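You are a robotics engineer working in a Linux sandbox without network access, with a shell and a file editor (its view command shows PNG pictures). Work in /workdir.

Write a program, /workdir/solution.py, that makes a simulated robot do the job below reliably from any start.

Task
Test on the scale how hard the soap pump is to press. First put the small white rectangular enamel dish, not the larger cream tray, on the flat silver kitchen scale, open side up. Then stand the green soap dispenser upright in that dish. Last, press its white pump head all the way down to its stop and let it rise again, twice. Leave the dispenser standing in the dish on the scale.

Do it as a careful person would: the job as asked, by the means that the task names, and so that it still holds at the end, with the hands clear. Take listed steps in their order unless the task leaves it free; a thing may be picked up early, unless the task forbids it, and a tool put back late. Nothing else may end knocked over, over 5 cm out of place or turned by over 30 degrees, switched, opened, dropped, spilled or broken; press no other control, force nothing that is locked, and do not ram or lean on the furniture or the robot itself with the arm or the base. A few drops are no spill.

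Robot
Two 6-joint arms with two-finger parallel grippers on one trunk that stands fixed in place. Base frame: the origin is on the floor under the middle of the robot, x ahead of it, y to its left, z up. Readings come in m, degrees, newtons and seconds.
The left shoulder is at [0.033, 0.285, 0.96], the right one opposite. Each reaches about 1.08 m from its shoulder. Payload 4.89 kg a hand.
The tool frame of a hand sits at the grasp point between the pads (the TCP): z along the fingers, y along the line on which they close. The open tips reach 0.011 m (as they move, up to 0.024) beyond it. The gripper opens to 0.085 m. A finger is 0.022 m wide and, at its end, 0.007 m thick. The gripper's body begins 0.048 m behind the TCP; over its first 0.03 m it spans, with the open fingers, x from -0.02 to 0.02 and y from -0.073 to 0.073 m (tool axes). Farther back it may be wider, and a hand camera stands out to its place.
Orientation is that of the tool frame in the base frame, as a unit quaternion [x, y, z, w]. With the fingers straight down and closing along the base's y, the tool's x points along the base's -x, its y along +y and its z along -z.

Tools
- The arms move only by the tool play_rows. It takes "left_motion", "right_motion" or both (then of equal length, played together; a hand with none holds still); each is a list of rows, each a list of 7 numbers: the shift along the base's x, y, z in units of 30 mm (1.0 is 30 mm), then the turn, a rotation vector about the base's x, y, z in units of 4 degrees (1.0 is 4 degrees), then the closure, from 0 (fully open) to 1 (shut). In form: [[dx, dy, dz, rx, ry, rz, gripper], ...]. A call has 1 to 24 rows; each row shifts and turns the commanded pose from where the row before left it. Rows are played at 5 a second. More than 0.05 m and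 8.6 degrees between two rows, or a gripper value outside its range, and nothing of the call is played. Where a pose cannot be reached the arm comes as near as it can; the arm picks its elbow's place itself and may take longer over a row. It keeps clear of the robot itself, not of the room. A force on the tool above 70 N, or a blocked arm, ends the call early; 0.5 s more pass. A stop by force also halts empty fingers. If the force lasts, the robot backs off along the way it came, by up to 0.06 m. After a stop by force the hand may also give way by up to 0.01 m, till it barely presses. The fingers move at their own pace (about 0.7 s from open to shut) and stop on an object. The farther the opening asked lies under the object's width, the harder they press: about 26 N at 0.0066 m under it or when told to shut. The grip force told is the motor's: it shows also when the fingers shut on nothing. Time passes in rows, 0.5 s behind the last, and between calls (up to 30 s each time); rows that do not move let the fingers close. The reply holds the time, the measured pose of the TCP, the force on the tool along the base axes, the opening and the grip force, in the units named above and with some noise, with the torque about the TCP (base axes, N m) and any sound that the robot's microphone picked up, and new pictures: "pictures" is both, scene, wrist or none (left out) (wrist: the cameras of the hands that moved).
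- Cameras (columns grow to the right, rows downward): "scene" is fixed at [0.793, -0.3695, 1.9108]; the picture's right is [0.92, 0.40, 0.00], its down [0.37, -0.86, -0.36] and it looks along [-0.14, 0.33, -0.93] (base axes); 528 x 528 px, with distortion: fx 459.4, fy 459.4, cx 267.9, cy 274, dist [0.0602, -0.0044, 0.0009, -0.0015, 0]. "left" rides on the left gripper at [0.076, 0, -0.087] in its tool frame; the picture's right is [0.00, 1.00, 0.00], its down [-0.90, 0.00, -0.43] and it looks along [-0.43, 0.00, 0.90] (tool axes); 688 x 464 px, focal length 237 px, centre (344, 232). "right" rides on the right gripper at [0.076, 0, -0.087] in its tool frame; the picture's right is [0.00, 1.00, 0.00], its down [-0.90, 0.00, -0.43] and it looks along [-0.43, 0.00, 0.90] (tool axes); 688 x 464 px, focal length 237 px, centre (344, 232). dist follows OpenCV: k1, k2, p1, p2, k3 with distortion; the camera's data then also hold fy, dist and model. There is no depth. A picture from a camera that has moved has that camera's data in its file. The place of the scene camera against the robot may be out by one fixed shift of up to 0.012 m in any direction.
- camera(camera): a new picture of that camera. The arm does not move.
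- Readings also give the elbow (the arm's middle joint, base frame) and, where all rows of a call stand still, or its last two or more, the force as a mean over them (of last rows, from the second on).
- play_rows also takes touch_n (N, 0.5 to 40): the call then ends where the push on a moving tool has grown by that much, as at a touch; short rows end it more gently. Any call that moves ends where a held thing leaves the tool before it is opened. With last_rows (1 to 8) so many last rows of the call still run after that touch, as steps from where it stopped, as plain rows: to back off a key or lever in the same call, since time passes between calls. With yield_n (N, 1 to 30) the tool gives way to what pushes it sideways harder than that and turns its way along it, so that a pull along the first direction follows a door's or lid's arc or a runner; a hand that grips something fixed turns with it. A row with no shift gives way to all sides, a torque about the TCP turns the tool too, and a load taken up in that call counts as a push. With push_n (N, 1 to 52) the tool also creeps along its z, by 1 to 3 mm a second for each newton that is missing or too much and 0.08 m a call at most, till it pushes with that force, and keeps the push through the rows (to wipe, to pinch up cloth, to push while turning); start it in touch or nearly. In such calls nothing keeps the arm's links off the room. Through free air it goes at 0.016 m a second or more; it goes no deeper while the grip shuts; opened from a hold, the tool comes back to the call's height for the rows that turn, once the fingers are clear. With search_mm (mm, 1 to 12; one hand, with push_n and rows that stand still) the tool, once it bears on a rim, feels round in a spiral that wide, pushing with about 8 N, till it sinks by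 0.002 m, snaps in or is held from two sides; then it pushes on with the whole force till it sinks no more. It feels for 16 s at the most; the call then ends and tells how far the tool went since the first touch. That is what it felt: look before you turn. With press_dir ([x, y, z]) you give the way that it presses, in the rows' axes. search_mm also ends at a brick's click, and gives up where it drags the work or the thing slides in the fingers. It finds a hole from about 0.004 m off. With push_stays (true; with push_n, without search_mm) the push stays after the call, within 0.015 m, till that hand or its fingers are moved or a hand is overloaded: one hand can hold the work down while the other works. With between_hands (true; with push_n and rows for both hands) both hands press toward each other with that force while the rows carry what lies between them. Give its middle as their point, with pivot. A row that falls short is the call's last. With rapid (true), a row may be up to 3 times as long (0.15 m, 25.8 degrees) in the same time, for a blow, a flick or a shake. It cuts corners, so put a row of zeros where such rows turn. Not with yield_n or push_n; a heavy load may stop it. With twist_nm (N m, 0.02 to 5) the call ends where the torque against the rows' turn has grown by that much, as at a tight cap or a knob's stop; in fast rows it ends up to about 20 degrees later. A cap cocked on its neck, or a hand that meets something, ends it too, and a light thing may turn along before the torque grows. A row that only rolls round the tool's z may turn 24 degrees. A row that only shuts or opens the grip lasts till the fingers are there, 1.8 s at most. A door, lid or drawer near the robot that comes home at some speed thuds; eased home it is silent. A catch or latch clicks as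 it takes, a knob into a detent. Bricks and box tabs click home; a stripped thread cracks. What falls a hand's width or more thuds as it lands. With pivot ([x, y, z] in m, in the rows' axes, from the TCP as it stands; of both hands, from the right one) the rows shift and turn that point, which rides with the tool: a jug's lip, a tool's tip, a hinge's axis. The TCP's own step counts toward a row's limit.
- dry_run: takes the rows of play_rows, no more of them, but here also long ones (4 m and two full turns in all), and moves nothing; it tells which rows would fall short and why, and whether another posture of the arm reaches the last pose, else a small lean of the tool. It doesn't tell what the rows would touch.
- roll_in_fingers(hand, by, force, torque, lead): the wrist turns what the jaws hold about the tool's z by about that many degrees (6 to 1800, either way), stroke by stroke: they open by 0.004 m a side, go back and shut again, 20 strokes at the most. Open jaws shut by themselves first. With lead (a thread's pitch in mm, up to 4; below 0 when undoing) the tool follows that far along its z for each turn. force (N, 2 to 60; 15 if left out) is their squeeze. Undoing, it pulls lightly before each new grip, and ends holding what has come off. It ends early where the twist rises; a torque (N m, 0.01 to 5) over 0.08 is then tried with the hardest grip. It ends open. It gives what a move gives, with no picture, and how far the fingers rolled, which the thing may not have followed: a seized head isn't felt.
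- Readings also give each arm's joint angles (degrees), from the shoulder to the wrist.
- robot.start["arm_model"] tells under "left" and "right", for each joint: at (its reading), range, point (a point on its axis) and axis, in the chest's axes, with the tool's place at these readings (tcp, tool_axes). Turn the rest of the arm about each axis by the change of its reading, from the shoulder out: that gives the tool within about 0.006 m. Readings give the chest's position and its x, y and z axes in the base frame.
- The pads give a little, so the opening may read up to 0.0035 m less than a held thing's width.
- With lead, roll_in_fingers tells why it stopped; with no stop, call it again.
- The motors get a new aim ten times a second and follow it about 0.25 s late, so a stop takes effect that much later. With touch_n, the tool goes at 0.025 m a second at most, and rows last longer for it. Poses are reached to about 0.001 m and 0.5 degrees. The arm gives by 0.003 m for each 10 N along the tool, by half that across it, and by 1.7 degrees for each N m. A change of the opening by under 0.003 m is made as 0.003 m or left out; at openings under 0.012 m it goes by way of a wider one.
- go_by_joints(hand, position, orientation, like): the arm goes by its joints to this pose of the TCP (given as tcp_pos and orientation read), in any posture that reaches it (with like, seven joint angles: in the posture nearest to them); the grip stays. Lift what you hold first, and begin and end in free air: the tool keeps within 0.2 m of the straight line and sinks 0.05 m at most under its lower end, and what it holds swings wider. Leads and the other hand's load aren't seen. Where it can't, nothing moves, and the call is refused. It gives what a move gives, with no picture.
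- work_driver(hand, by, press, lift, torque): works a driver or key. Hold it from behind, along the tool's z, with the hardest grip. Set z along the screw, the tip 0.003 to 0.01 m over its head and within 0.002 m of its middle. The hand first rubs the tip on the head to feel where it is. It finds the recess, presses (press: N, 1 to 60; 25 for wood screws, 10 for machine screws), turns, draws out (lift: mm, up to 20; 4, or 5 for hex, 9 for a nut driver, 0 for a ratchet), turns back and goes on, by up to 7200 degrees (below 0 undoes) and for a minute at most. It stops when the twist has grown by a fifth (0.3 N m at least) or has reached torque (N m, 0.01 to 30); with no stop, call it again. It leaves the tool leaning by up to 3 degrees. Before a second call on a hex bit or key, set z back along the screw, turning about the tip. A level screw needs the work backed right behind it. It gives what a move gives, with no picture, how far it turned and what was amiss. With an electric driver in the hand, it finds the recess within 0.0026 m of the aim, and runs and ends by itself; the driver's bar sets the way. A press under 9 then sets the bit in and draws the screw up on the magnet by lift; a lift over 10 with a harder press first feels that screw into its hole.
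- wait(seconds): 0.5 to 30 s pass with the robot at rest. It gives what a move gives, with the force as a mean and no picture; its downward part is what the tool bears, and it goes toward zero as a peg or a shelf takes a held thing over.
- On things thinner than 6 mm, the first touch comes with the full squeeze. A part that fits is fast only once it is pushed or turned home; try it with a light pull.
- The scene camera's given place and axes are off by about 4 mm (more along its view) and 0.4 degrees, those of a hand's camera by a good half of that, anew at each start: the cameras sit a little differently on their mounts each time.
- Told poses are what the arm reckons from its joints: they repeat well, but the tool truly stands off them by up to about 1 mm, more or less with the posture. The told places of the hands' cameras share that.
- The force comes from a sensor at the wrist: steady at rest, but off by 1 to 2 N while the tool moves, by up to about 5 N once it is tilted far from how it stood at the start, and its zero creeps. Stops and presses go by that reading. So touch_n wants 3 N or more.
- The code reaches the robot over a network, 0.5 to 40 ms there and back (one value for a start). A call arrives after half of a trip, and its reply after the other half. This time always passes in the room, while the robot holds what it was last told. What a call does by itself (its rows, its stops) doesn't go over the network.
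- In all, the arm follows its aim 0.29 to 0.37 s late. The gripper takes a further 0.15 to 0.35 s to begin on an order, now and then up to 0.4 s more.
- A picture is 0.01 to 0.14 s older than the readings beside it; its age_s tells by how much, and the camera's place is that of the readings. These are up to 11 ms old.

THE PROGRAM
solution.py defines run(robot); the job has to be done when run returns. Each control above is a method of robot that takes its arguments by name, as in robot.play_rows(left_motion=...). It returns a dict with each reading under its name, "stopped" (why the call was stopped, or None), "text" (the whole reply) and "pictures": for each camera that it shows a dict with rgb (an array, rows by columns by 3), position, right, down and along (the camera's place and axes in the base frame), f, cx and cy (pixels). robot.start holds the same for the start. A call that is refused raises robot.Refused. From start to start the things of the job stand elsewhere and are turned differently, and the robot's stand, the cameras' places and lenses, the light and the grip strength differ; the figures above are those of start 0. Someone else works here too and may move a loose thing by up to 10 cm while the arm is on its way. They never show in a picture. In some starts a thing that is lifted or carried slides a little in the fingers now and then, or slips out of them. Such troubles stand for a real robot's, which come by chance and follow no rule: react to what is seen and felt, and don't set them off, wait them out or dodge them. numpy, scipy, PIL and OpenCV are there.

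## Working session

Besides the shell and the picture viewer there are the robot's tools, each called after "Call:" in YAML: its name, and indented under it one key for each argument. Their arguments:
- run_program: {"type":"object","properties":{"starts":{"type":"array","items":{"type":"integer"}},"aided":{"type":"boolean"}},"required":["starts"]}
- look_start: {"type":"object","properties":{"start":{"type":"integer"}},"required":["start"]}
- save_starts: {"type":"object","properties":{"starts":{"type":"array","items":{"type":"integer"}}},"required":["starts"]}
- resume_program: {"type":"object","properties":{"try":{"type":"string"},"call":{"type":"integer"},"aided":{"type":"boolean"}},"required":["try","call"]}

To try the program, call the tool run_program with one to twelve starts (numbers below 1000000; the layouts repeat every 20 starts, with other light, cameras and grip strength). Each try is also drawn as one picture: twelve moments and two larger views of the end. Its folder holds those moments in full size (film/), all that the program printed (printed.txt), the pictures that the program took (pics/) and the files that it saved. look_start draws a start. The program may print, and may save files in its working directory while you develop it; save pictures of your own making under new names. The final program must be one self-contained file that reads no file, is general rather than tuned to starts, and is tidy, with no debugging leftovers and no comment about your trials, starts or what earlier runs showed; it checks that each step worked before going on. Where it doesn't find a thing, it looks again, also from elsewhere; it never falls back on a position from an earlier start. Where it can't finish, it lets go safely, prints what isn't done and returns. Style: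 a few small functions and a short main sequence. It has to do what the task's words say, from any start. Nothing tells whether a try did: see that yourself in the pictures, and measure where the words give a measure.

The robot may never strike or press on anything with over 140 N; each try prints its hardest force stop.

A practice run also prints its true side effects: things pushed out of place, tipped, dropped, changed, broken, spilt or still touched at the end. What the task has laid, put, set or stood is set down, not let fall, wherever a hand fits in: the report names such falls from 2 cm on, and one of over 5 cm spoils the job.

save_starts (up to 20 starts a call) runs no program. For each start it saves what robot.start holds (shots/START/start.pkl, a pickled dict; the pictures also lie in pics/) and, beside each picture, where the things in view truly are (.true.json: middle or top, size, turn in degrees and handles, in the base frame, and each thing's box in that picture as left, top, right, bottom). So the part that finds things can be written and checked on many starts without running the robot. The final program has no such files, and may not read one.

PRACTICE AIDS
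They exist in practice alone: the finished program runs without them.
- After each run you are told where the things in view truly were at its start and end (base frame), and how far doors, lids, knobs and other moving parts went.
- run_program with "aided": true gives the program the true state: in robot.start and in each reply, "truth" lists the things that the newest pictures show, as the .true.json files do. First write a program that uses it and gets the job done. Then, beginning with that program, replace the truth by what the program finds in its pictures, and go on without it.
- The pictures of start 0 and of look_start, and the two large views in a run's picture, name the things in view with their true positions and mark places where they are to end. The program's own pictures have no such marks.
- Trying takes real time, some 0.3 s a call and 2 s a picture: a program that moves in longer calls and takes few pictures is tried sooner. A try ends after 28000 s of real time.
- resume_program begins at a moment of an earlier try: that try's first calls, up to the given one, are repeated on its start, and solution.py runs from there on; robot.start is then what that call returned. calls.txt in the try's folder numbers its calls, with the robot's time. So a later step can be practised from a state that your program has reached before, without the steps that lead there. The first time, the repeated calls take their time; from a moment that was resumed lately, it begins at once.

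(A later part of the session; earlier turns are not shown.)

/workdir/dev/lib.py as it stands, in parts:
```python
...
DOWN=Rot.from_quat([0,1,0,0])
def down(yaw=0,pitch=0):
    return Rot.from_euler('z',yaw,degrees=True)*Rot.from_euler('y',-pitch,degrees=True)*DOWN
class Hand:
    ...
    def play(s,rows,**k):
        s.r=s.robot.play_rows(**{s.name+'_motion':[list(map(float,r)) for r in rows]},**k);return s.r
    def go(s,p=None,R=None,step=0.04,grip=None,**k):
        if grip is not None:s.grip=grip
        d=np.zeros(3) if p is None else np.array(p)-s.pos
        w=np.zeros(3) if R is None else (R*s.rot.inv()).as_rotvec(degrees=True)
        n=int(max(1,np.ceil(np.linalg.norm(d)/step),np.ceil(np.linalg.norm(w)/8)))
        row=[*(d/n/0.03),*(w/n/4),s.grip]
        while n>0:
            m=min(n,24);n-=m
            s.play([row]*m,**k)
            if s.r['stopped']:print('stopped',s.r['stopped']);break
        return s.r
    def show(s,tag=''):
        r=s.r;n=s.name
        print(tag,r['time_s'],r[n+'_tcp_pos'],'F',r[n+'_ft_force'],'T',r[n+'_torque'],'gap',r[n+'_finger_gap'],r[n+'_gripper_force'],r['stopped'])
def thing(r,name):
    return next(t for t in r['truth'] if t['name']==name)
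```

View /workdir/dev/a.png

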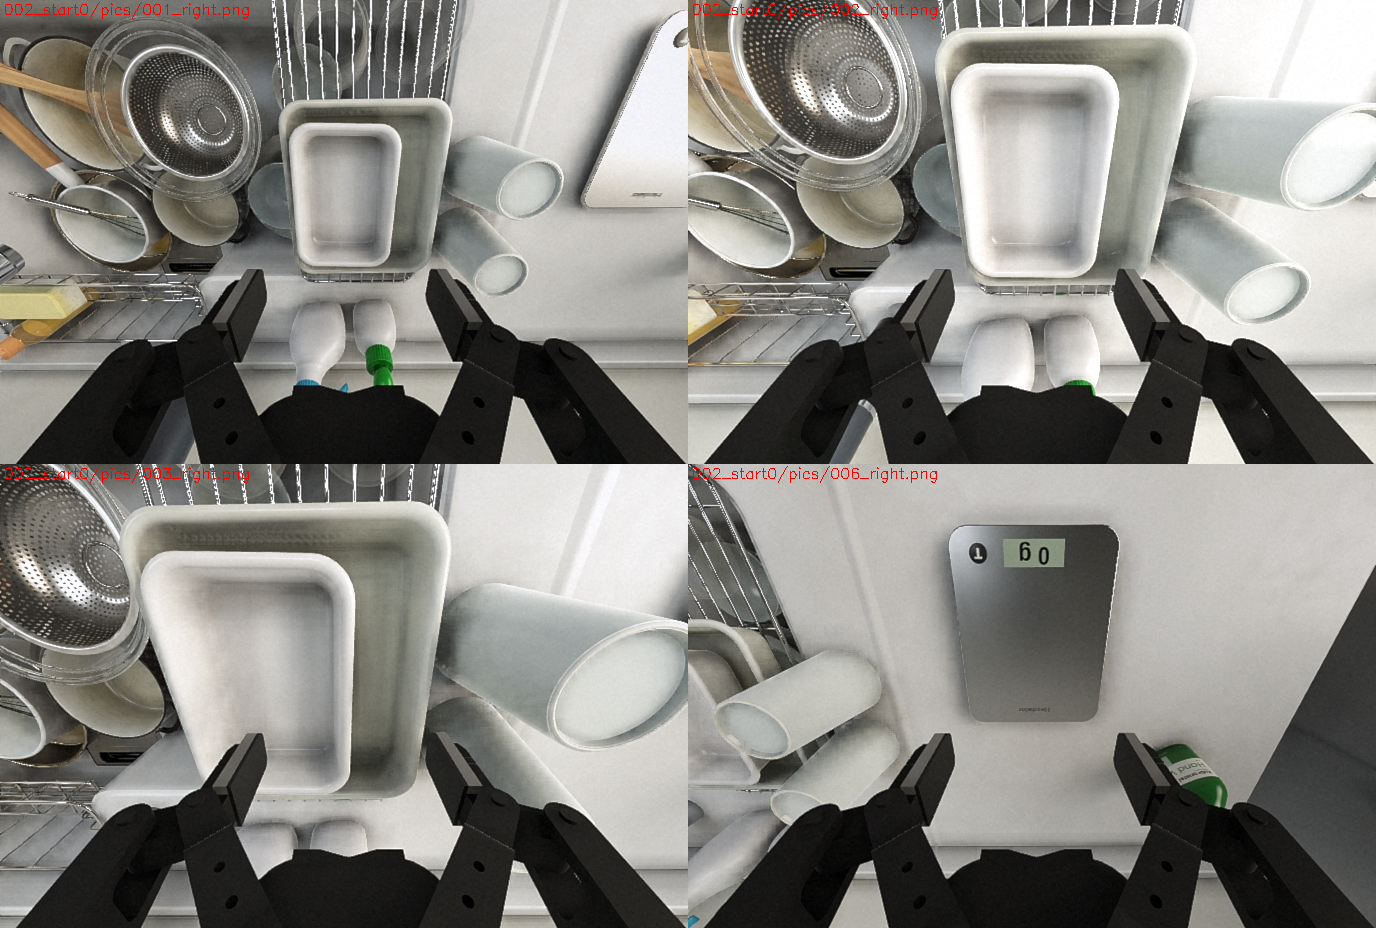

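View /workdir/dev/b.png

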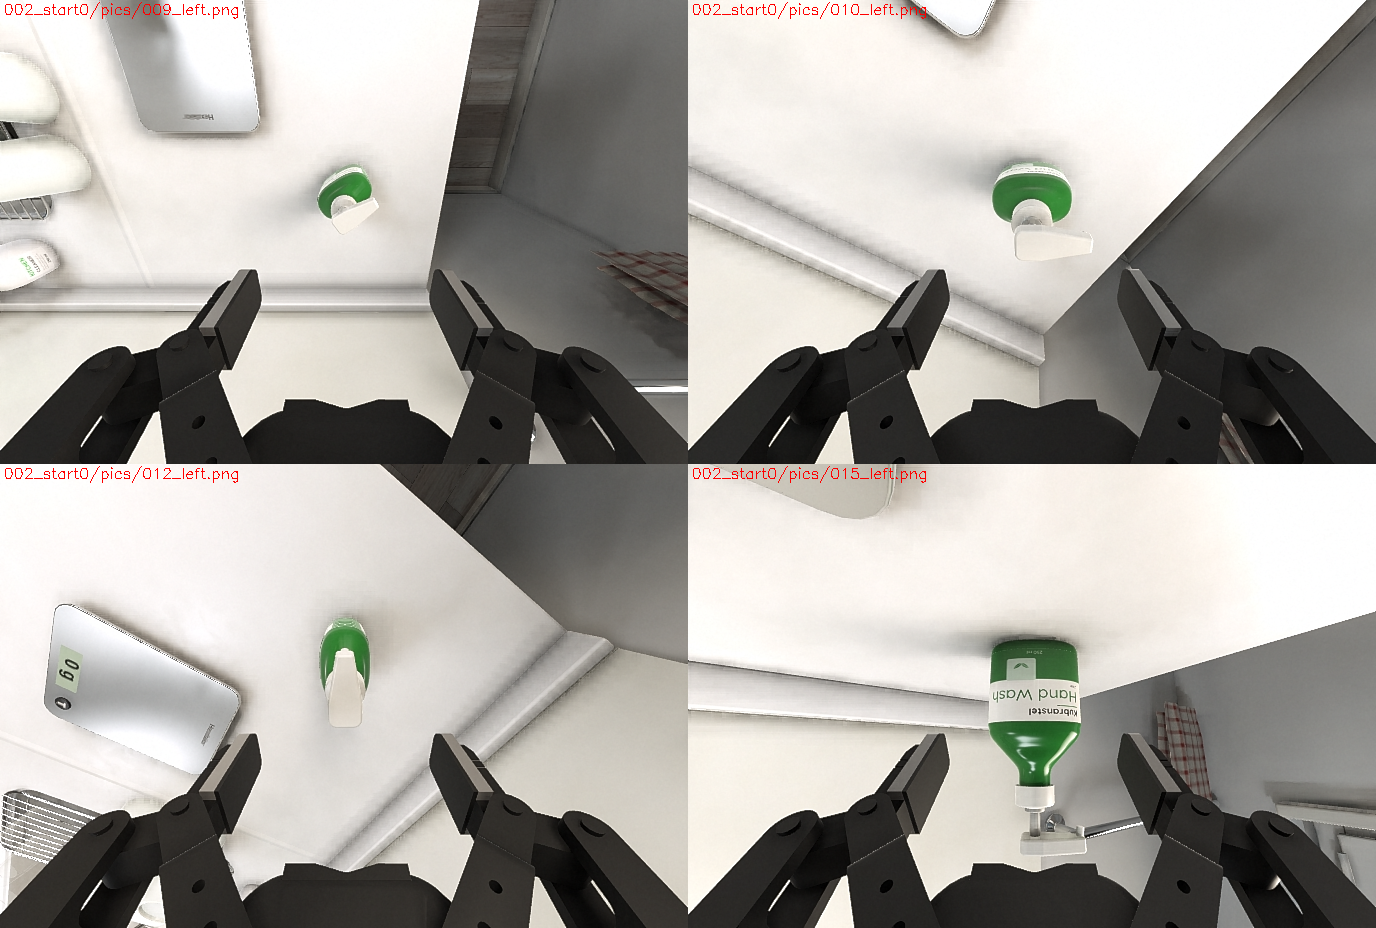

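```bash
cd /workdir; cat > dev/cam.py <<'E'
import json,cv2,numpy as np
def load(p):
    p=p[:-4] if p.endswith('.png') else p
    c=json.load(open(p+'.json'))
    c={k:(np.array(v) if isinstance(v,list) else v) for k,v in c.items()}
    c['rgb']=cv2.imread(p+'.png')[:,:,::-1].copy();return c
def project(c,P):
    d=np.asarray(P,float)-c['position']
    z=d@c['along'];x=d@c['right']/z;y=d@c['down']/z
    if 'dist' in c:
        k1,k2,p1,p2,k3=c['dist'];r2=x*x+y*y;g=1+k1*r2+k2*r2**2+k3*r2**3
        x,y=x*g+2*p1*x*y+p2*(r2+2*x*x),y*g+p1*(r2+2*y*y)+2*p2*x*y
    return np.stack([c['cx']+c['f']*x,c['cy']+c.get('fy',c['f'])*y],-1)
def rect(c,o,u,v,hu,hv,res,grid=0.01):
    a=np.arange(-hu,hu+1e-9,res);b=np.arange(-hv,hv+1e-9,res)
    P=np.array(o)+a[None,:,None]*np.array(u)+b[:,None,None]*np.array(v)
    q=project(c,P).astype(np.float32)
    im=cv2.remap(c['rgb'],q[...,0],q[...,1],cv2.INTER_CUBIC)[:,:,::-1].copy()
    if grid:
        for i,x in enumerate(a):
            if abs(x/grid-round(x/grid))<res/grid/2: im[::4,i]=(0,0,255) if abs(x)>res/2 else (255,0,0)
        for i,x in enumerate(b):
            if abs(x/grid-round(x/grid))<res/grid/2: im[i,::4]=(0,0,255) if abs(x)>res/2 else (255,0,0)
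    return im
E
cat > dev/t1.py <<'E'
from cam import *
D='/workdir/runs/002_start0/pics/'
a=np.radians(-57);u=[np.cos(a),np.sin(a),0];v=[np.sin(a),-np.cos(a),0]
i1=rect(load(D+'015_left'),[0.868,0.283,0.93],u,[0,0,-1],0.06,0.1,0.00025)
i2=rect(load(D+'012_left'),[0.868,0.283,1.015],u,v,0.05,0.1,0.00025)
i3=rect(load(D+'002_right'),[0.77,-0.343,0.906],[0,1,0],[1,0,0],0.08,0.1,0.00025)
cv2.imwrite('/workdir/dev/a.png',np.hstack([i1,i2,i3]))
E
cd dev; python3 t1.py
```

```text
(no output)
```

View /workdir/dev/a.png

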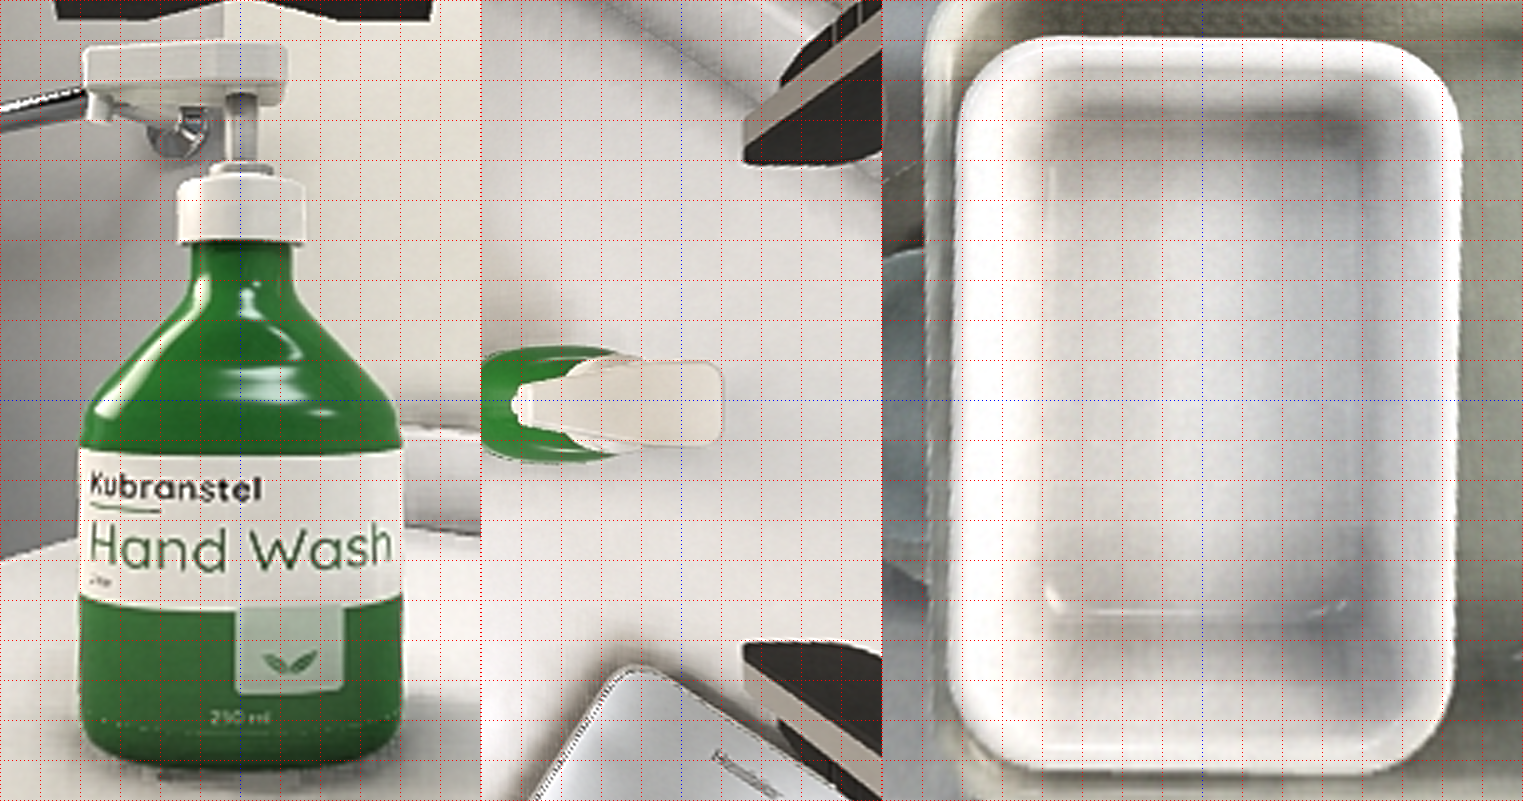

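```bash
cd /workdir; cat dev/lib.py > solution.py; cat >> solution.py <<'E'
def tr(r,n):
    try:
        t=thing(r,n);print('    ',n,t.get('centre'),t.get('yaw'),t.get('tilt'),t.get('foot_top_z'),t.get('now'))
    except StopIteration: print('    no',n)
def run(robot):
    L=Hand(robot,'left');R=Hand(robot,'right')
    DI='white enamel dish';SO='soap dispenser'
    d=np.array(thing(robot.start,DI)['centre']);b=np.array(thing(robot.start,SO)['centre']);s=np.array(thing(robot.start,'kitchen scale pan')['top'])
    yaw=thing(robot.start,SO)['yaw']
    g=np.array([d[0],d[1]+0.055,0.902])
    R.go(g+[0,0,0.1],down(-1),grip=0.55);R.go();R.show('above')
    R.go(g,down(-1),touch_n=6);R.show('down')
    R.go(grip=1,pictures='wrist');R.show('shut');tr(R.r,DI)
    R.go(g+[0,0,0.03],step=0.01,pictures='wrist');R.show('lift');tr(R.r,DI)
    R.go(g+[0,0,0.14],step=0.02);R.show('lift')
    R.r=robot.wait(seconds=0.5);R.show('weigh')
    t=np.array([s[0],s[1]+0.055,g[2]+0.14])
    R.go(t,step=0.03,pictures='both');R.show('over');tr(R.r,DI)
    R.go(t-[0,0,0.10],step=0.02,pictures='wrist');R.show('over');tr(R.r,DI)
    R.go(t-[0,0,0.15],step=0.004,touch_n=4,pictures='wrist');R.show('touch');tr(R.r,DI);print(R.r['text'])
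    R.go(grip=0.55,pictures='wrist');R.show('open');tr(R.r,DI)
    R.go(t,step=0.02,pictures='wrist');tr(R.r,DI)
    R.go([0.45,-0.25,1.2],down())
    y=(yaw+90)%180-90
    L.go([b[0],b[1],1.08],down(y),grip=0.2);L.go();L.show('above')
    L.go([b[0],b[1],0.98],down(y),touch_n=6,pictures='wrist');L.show('down')
    L.go(grip=1,pictures='wrist');L.show('shut');tr(L.r,SO)
    L.go([b[0],b[1],1.065],step=0.015,pictures='wrist');L.show('lift');tr(L.r,SO)
    L.r=robot.wait(seconds=0.5);L.show('weigh')
    L.go([s[0],s[1],1.065],down(0),step=0.025,pictures='both');L.show('over');tr(L.r,SO)
    L.go([s[0],s[1],1.015],step=0.015)
    L.go([s[0],s[1],0.98],step=0.003,touch_n=4,pictures='wrist');L.show('touch');tr(L.r,SO)
    L.go(grip=0.2);L.go([s[0],s[1],1.085],step=0.02,pictures='wrist');tr(L.r,SO);tr(L.r,DI)
    b=np.array(thing(L.r,SO)['centre'])
    L.go(grip=1);L.go([b[0],b[1],1.068],pictures='wrist');L.show('ready')
    for i in range(26):
        L.play([[0,0,-0.0015/0.03,0,0,0,1],[0,0,0,0,0,0,1],[0,0,0,0,0,0,1]],pictures='wrist' if i%4==3 else 'none');L.show('p%d'%i)
        if i%4==3: tr(L.r,SO+' pump')
        if L.force[2]>38:break
    L.go([b[0],b[1],1.1],step=0.01,pictures='both');tr(L.r,SO+' pump');tr(L.r,SO)
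E
```

```text
(no output)
```

Call:
run_program:
  starts: [0]
  aided: true

```text
start 0: the program ran to its end; ended at 87 s after 53 calls; force stops 0; side effects: hand soap pump was pressed out of turn; picture: runs/003_start0/film.png
truly, at the start (base frame, m): white enamel dish middle [0.77, -0.343, 0.883], turned -91.0 degrees; kitchen scale pan top [0.698, 0.08, 0.868], turned -90.0 degrees; soap dispenser middle [0.868, 0.283, 0.918], turned -57.0 degrees; soap dispenser pump middle [0.863, 0.291, 1.008], slid to -0.0 (shut 0.0, open 0.013); glass tumbler middle [0.596, -0.268, 0.901], turned -90.0 degrees; glass tumbler middle [0.602, -0.354, 0.901], turned -90.0 degrees
truly, at the end (base frame, m): white enamel dish middle [0.697, 0.081, 0.891], turned -91.0 degrees; kitchen scale pan top [0.698, 0.08, 0.868], turned -90.0 degrees; soap dispenser middle [0.7, 0.08, 0.94], turned 0.0 degrees; soap dispenser pump middle [0.69, 0.08, 1.03], slid to -0.0 (shut 0.0, open 0.013); kitchen scale middle [0.68, 0.08, 0.859], turned -90.0 degrees; kitchen scale tare button middle [0.594, 0.025, 0.869], slid to -0.0 (shut 0.0, open 0.002); tall white cup middle [0.736, -0.165, 0.909], turned -90.0 degrees; glass tumbler middle [0.596, -0.268, 0.901], turned -90.0 degrees; tall white cup middle [0.836, -0.165, 0.909], turned -90.0 degrees; glass tumbler middle [0.602, -0.354, 0.901], turned -90.0 degrees; top linen unit drawer middle [0.696, 0.151, 0.725], slid to 0.0 (shut 0.0, open 0.495); wire draining rack middle [0.723, -0.32, 0.853], turned -90.0 degrees
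truly, parts that move: soap dispenser pump slides from 0 (shut) to 13 (open) mm: -0 at the start, -0 to 13 on the way, -0 at the end; blue spray trigger turns from 0 (shut) to 20 (open) degrees: -0 at the start, -0 to -0 on the way, -0 at the end; kitchen scale tare button slides from 0 (shut) to 2 (open) mm: -0 at the start, -0 to -0 on the way, -0 at the end; top linen unit drawer slides from 0 (shut) to 495 (open) mm: 0 at the start, 0 to 0 on the way, 0 at the end; second linen unit drawer slides from 0 (shut) to 495 (open) mm: 0 at the start, 0 to 0 on the way, 0 at the end
 [0.6995, 0.0796, 1.06] F [-0.9, -0.6, 0.8] T [0.08, -0.14, 0.01] gap 0.0 16.4 None
p5 60.6 [0.6995, 0.08, 1.059] F [-0.5, 0.0, 2.3] T [-0.01, -0.08, 0.01] gap 0.0 16.0 None
p6 61.8 [0.6995, 0.0799, 1.0583] F [-0.4, 0.0, 3.6] T [-0.01, -0.09, 0.02] gap 0.0 16.8 None
p7 63.1 [0.6993, 0.0799, 1.0574] F [-0.4, -0.6, 4.0] T [0.09, -0.1, 0.02] gap 0.0 16.2 None
     soap dispenser pump [0.689, 0.08, 1.027] None None None 0.0029
p8 64.3 [0.6992, 0.0799, 1.0562] F [-0.1, -0.5, 5.4] T [0.05, -0.1, 0.02] gap 0.0 16.2 None
p9 65.6 [0.6992, 0.0801, 1.0553] F [-0.1, -0.3, 6.5] T [0.03, -0.11, 0.02] gap 0.0 16.0 None
p10 66.8 [0.6992, 0.0799, 1.0542] F [0.1, -0.3, 7.5] T [0.04, -0.06, 0.01] gap 0.0 15.8 None
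p11 68.1 [0.6993, 0.0801, 1.0532] F [0.0, -0.4, 8.3] T [0.07, -0.02, 0.03] gap 0.0 16.4 None
     soap dispenser pump [0.689, 0.08, 1.023] None None None 0.0069
p12 69.3 [0.6992, 0.0799, 1.0523] F [-0.4, 0.1, 9.3] T [0.01, -0.04, 0.02] gap 0.0 15.8 None
p13 70.6 [0.6993, 0.0797, 1.0515] F [-0.7, 0.2, 10.2] T [0.02, -0.02, 0.03] gap 0.0 16.0 None
p14 71.8 [0.6993, 0.08, 1.0506] F [-0.4, -0.1, 10.9] T [0.08, 0.05, 0.01] gap 0.0 16.5 None
p15 73.1 [0.6995, 0.0797, 1.0496] F [-1.1, 0.2, 12.3] T [0.07, -0.01, 0.02] gap 0.0 15.8 None
     soap dispenser pump [0.689, 0.08, 1.019] None None None 0.0105
p16 74.3 [0.6993, 0.0797, 1.0488] F [-0.7, -0.2, 12.9] T [0.12, 0.04, 0.03] gap 0.0 15.9 None
p17 75.6 [0.6996, 0.0796, 1.0475] F [-0.9, -0.2, 14.1] T [0.12, 0.03, 0.02] gap 0.0 16.4 None
p18 76.8 [0.6996, 0.0797, 1.0469] F [-0.7, -0.1, 15.7] T [0.11, 0.04, 0.01] gap 0.0 16.3 None
p19 78.1 [0.6996, 0.0797, 1.0469] F [-0.9, 0.1, 18.1] T [0.08, 0.04, 0.03] gap 0.0 15.3 None
     soap dispenser pump [0.69, 0.08, 1.017] None None None 0.013
p20 79.3 [0.6996, 0.0796, 1.0468] F [-1.2, 0.2, 21.8] T [0.09, 0.05, 0.02] gap 0.0 15.8 None
p21 80.6 [0.6996, 0.0797, 1.0468] F [-0.6, -0.2, 23.4] T [0.09, 0.1, 0.01] gap 0.0 16.1 None
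p22 81.8 [0.6996, 0.0796, 1.0468] F [-0.9, 0.2, 25.4] T [0.08, 0.11, 0.02] gap 0.0 16.6 None
p23 83.1 [0.6996, 0.0796, 1.0467] F [-1.1, 0.1, 29.5] T [0.07, 0.1, 0.01] gap 0.0 16.0 None
     soap dispenser pump [0.69, 0.08, 1.017] None None None 0.013
p24 84.3 [0.6997, 0.0796, 1.0467] F [-1.0, 0.3, 33.5] T [0.06, 0.18, 0.01] gap 0.0 15.7 None
p25 85.6 [0.6996, 0.0799, 1.0466] F [-0.6, -0.8, 35.3] T [0.08, 0.16, 0.01] gap 0.0 16.3 None
     soap dispenser pump [0.69, 0.08, 1.03] None None None -0.0
     soap dispenser [0.7, 0.08, 0.94] 0.0 0 [0.871, 1.008] None
```

```bash
cd /workdir; head -70 runs/003_start0/printed.txt | grep -v -E "^(left|right|chest)_?" | cut -c1-220
```

```text
above 3.9 [0.7701, -0.2883, 1.0017] F [0.2, -0.1, 0.4] T [-0.04, 0.05, 0.0] gap 0.0381 0.0 None
down 8.5 [0.7706, -0.2884, 0.9029] F [0.0, 0.2, 0.7] T [-0.04, 0.03, 0.02] gap 0.0381 0.1 None
shut 9.8 [0.7702, -0.2888, 0.9049] F [0.4, -1.8, 4.5] T [-0.7, -0.02, 0.02] gap 0.0077 26.4 None
     white enamel dish [0.77, -0.344, 0.884] -91.0 1 [0.86, 0.908] None
lift 11.2 [0.7699, -0.2868, 0.9298] F [0.3, 0.0, -3.2] T [0.11, 0.04, -0.03] gap 0.0031 22.7 None
     white enamel dish [0.769, -0.339, 0.899] -91.0 12 [0.864, 0.934] None
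lift 13.1 [0.77, -0.2878, 1.041] F [0.2, 0.0, -3.2] T [0.12, 0.05, -0.02] gap 0.0031 22.1 None
weigh 14.1 [0.77, -0.2877, 1.0411] F [0.1, 0.1, -3.0] T [0.1, 0.02, -0.02] gap 0.0031 22.4 None
over 17.7 [0.6975, 0.1351, 1.0436] F [-0.1, -0.3, -2.8] T [0.19, -0.02, 0.0] gap 0.0037 22.5 None
     white enamel dish [0.697, 0.083, 1.01] -91.0 11 [0.975, 1.045] None
over 19.6 [0.6989, 0.1351, 0.942] F [0.3, 0.1, -2.5] T [0.13, 0.06, 0.02] gap 0.0037 22.2 None
     white enamel dish [0.698, 0.083, 0.908] -91.0 11 [0.873, 0.943] None
stopped stopped in row 5 (right hand): the force on the tool changed by as much as was asked; the commanded pose now lies on the row's line, as far along as the tool got
touch 21.1 [0.6979, 0.1349, 0.9322] F [0.2, -0.2, -1.5] T [-0.03, 0.05, 0.01] gap 0.0031 22.8 stopped in row 5 (right hand): the force on the tool changed by as much as was asked; the commanded pose now lies on the row's
     white enamel dish [0.697, 0.082, 0.899] -91.0 11 [0.865, 0.933] None
time_s: 21.1
stopped in row 5 (right hand): the force on the tool changed by as much as was asked; the commanded pose now lies on the row's line, as far along as the tool got
open 22.6 [0.6979, 0.1348, 0.9322] F [0.1, -0.1, 0.1] T [0.0, 0.02, 0.0] gap 0.0381 0.0 None
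     white enamel dish [0.697, 0.081, 0.891] -91.0 0 [0.868, 0.914] None
     white enamel dish [0.697, 0.081, 0.891] -91.0 0 [0.868, 0.914] None
above 32.1 [0.8676, 0.2829, 1.0794] F [0.1, -0.3, 0.3] T [0.04, 0.01, 0.0] gap 0.0685 0.0 None
down 36.7 [0.8683, 0.283, 0.9807] F [-0.3, -0.4, 1.0] T [0.06, -0.05, 0.03] gap 0.0685 0.0 None
shut 38.3 [0.8683, 0.2829, 0.9808] F [-0.7, -0.4, 0.9] T [0.08, -0.07, 0.02] gap 0.0307 26.2 None
     soap dispenser [0.868, 0.283, 0.919] -57.0 0 [0.85, 0.987] None
lift 40.2 [0.8685, 0.283, 1.0643] F [-0.2, -0.5, -2.6] T [0.08, -0.05, -0.03] gap 0.0307 26.0 None
     soap dispenser [0.869, 0.283, 1.002] -57.0 0 [0.934, 1.071] None
weigh 41.2 [0.8684, 0.2829, 1.0643] F [-0.1, -0.6, -2.3] T [0.08, -0.03, -0.01] gap 0.0307 25.6 None
over 44.1 [0.6981, 0.0807, 1.0658] F [0.0, -0.6, -2.9] T [0.08, 0.01, 0.0] gap 0.0307 25.8 None
     soap dispenser [0.699, 0.081, 1.004] 0.0 0 [0.935, 1.072] None
stopped stopped in row 7 (left hand): the force on the tool changed by as much as was asked; the commanded pose now lies on the row's line, as far along as the tool got
touch 47.5 [0.6983, 0.0801, 1.0021] F [-0.8, 0.1, -2.4] T [-0.03, -0.13, 0.02] gap 0.0307 25.7 stopped in row 7 (left hand): the force on the tool changed by as much as was asked; the commanded pose now lies on the row's
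     soap dispenser [0.7, 0.08, 0.94] 0.0 0 [0.871, 1.009] None
     soap dispenser [0.699, 0.08, 0.94] 0.0 0 [0.871, 1.008] None
     white enamel dish [0.697, 0.081, 0.891] -91.0 0 [0.868, 0.914] None
ready 53.1 [0.6993, 0.0796, 1.0679] F [0.1, -0.3, 0.6] T [0.04, 0.0, 0.01] gap 0.0 20.4 None
p0 54.3 [0.6994, 0.08, 1.0662] F [-0.2, -0.7, 0.5] T [0.12, -0.04, 0.03] gap 0.0 19.8 None
p1 55.6 [0.6994, 0.0798, 1.0646] F [0.2, -0.8, 0.5] T [0.12, 0.02, 0.02] gap 0.0 20.2 None
p2 56.8 [0.6996, 0.0799, 1.0629] F [0.1, -0.4, 0.6] T [0.06, 0.0, 0.01] gap 0.0 20.1 None
p3 58.1 [0.6998, 0.0798, 1.0617] F [0.1, -0.3, 0.2] T [0.04, 0.0, 0.01] gap 0.0 20.4 None
     soap dispenser pump [0.689, 0.08, 1.03] None None None -0.0
p4 59.3 [0.6995, 0.0796, 1.06] F [-0.9, -0.6, 0.8] T [0.08, -0.14, 0.01] gap 0.0 16.4 None
p5 60.6 [0.6995, 0.08, 1.059] F [-0.5, 0.0, 2.3] T [-0.01, -0.08, 0.01] gap 0.0 16.0 None
p6 61.8 [0.6995, 0.0799, 1.0583] F [-0.4, 0.0, 3.6] T [-0.01, -0.09, 0.02] gap 0.0 16.8 None
p7 63.1 [0.6993, 0.0799, 1.0574] F [-0.4, -0.6, 4.0] T [0.09, -0.1, 0.02] gap 0.0 16.2 None
     soap dispenser pump [0.689, 0.08, 1.027] None None None 0.0029
p8 64.3 [0.6992, 0.0799, 1.0562] F [-0.1, -0.5, 5.4] T [0.05, -0.1, 0.02] gap 0.0 16.2 None
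p9 65.6 [0.6992, 0.0801, 1.0553] F [-0.1, -0.3, 6.5] T [0.03, -0.11, 0.02] gap 0.0 16.0 None
p10 66.8 [0.6992, 0.0799, 1.0542] F [0.1, -0.3, 7.5] T [0.04, -0.06, 0.01] gap 0.0 15.8 None
p11 68.1 [0.6993, 0.0801, 1.0532] F [0.0, -0.4, 8.3] T [0.07, -0.02, 0.03] gap 0.0 16.4 None
     soap dispenser pump [0.689, 0.08, 1.023] None None None 0.0069
p12 69.3 [0.6992, 0.0799, 1.0523] F [-0.4, 0.1, 9.3] T [0.01, -0.04, 0.02] gap 0.0 15.8 None
```

View /workdir/runs/003_start0/film.png

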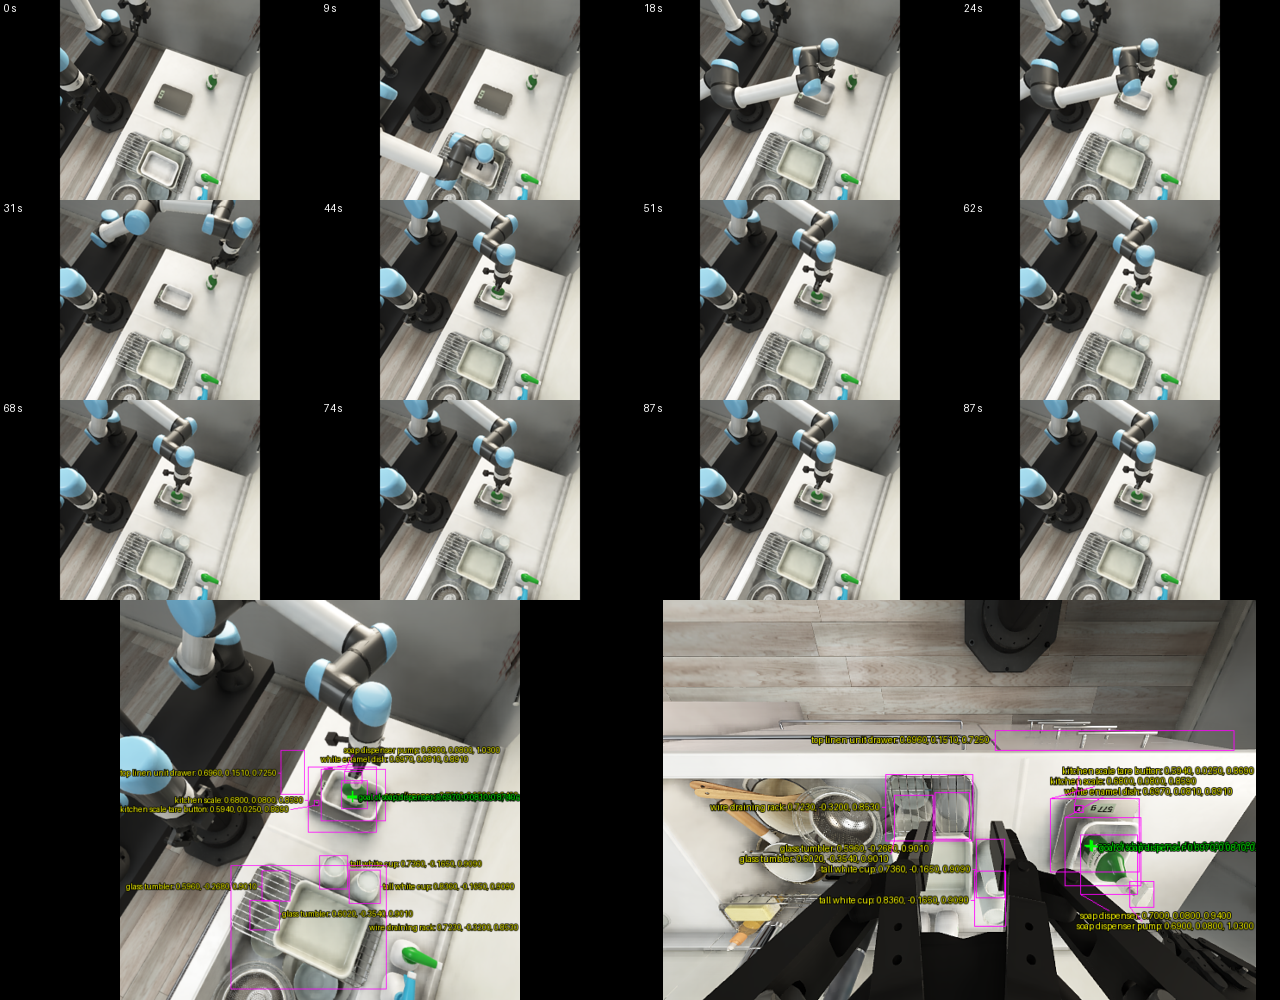

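```bash
cd /workdir; cat dev/lib.py > solution.py; cat >> solution.py <<'E'
def tr(r,n):
    try:
        t=thing(r,n);print('    ',n,t.get('centre'),t.get('yaw'),t.get('tilt'),t.get('foot_top_z'),t.get('now'))
    except StopIteration: print('    no',n)
def run(robot):
    L=Hand(robot,'left');R=Hand(robot,'right')
    DI='white enamel dish';SO='soap dispenser'
    d=np.array(thing(robot.start,DI)['centre']);b=np.array(thing(robot.start,SO)['centre']);s=np.array(thing(robot.start,'kitchen scale pan')['top'])
    yaw=thing(robot.start,SO)['yaw']
    g=np.array([d[0],d[1]+0.0545,0.897])
    Q=Rot.from_euler('z',-1,degrees=True)*Rot.from_euler('x',-10,degrees=True)*DOWN
    R.go(g-0.08*Q.apply([0,0,1]),Q,grip=0.6);R.go(pictures='wrist');R.show('above');tr(R.r,DI)
    R.go(g,Q,touch_n=6);R.show('down')
    R.go(grip=1,pictures='wrist');R.show('shut');tr(R.r,DI)
    R.go(g+[0,0,0.03],step=0.01,pictures='wrist');R.show('lift');tr(R.r,DI)
    R.go(g+[0,0,0.135],step=0.02);R.show('lift')
    t=np.array([s[0],s[1]+0.0545,g[2]+0.135])
    R.go(t,step=0.03,pictures='wrist');R.show('over');tr(R.r,DI)
    R.go(t-[0,0,0.11],step=0.02,pictures='wrist');R.show('over');tr(R.r,DI)
    R.go(t-[0,0,0.14],step=0.003,touch_n=4,pictures='wrist');R.show('touch');tr(R.r,DI)
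    R.go(grip=0.6,pictures='wrist');R.show('open');tr(R.r,DI)
    R.go(t,step=0.02,pictures='wrist');tr(R.r,DI)
    R.go([0.45,-0.25,1.2],down())
    y=(yaw+90)%180-90
    L.go([b[0],b[1],1.08],down(y),grip=0.2);L.go(pictures='wrist');L.show('above');tr(L.r,SO)
    b=np.array(thing(L.r,SO)['centre']);y=(thing(L.r,SO)['yaw']+90)%180-90
    L.go([b[0],b[1],1.08],down(y))
    L.go([b[0],b[1],0.98],down(y),touch_n=6);L.show('down')
    L.go(grip=1);L.show('shut')
    L.go([b[0],b[1],1.065],step=0.015,pictures='wrist');L.show('lift');tr(L.r,SO)
    L.go([s[0],s[1],1.065],down(0),step=0.025,pictures='wrist');L.show('over');tr(L.r,SO)
    L.go([s[0],s[1],1.015],step=0.015)
    L.go([s[0],s[1],0.98],step=0.003,touch_n=4,pictures='wrist');L.show('touch');tr(L.r,SO)
    L.go(grip=0.2);L.go([s[0],s[1],1.085],step=0.02,pictures='wrist');tr(L.r,SO);tr(L.r,DI)
    b=np.array(thing(L.r,SO)['centre'])
    L.go(grip=1);L.go([b[0],b[1],1.068],pictures='wrist');L.show('ready')
    for i in range(2):
        L.go([b[0],b[1],1.03],step=0.003,touch_n=22);L.show('pressed')
        L.r=robot.wait(seconds=0.5);L.show('held')
        L.go([b[0],b[1],1.07],step=0.005);L.show('up')
    L.go([b[0],b[1],1.15],step=0.02,pictures='both');tr(L.r,SO+' pump');tr(L.r,SO)
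E
sed -i "s/r\[n+'_gripper_force'\],r\['stopped'\])/r[n+'_gripper_force'])/; s/print('stopped',s.r\['stopped'\])/print('stopped',s.r['stopped'][:150])/" solution.py dev/lib.py
```

```text
(no output)
```

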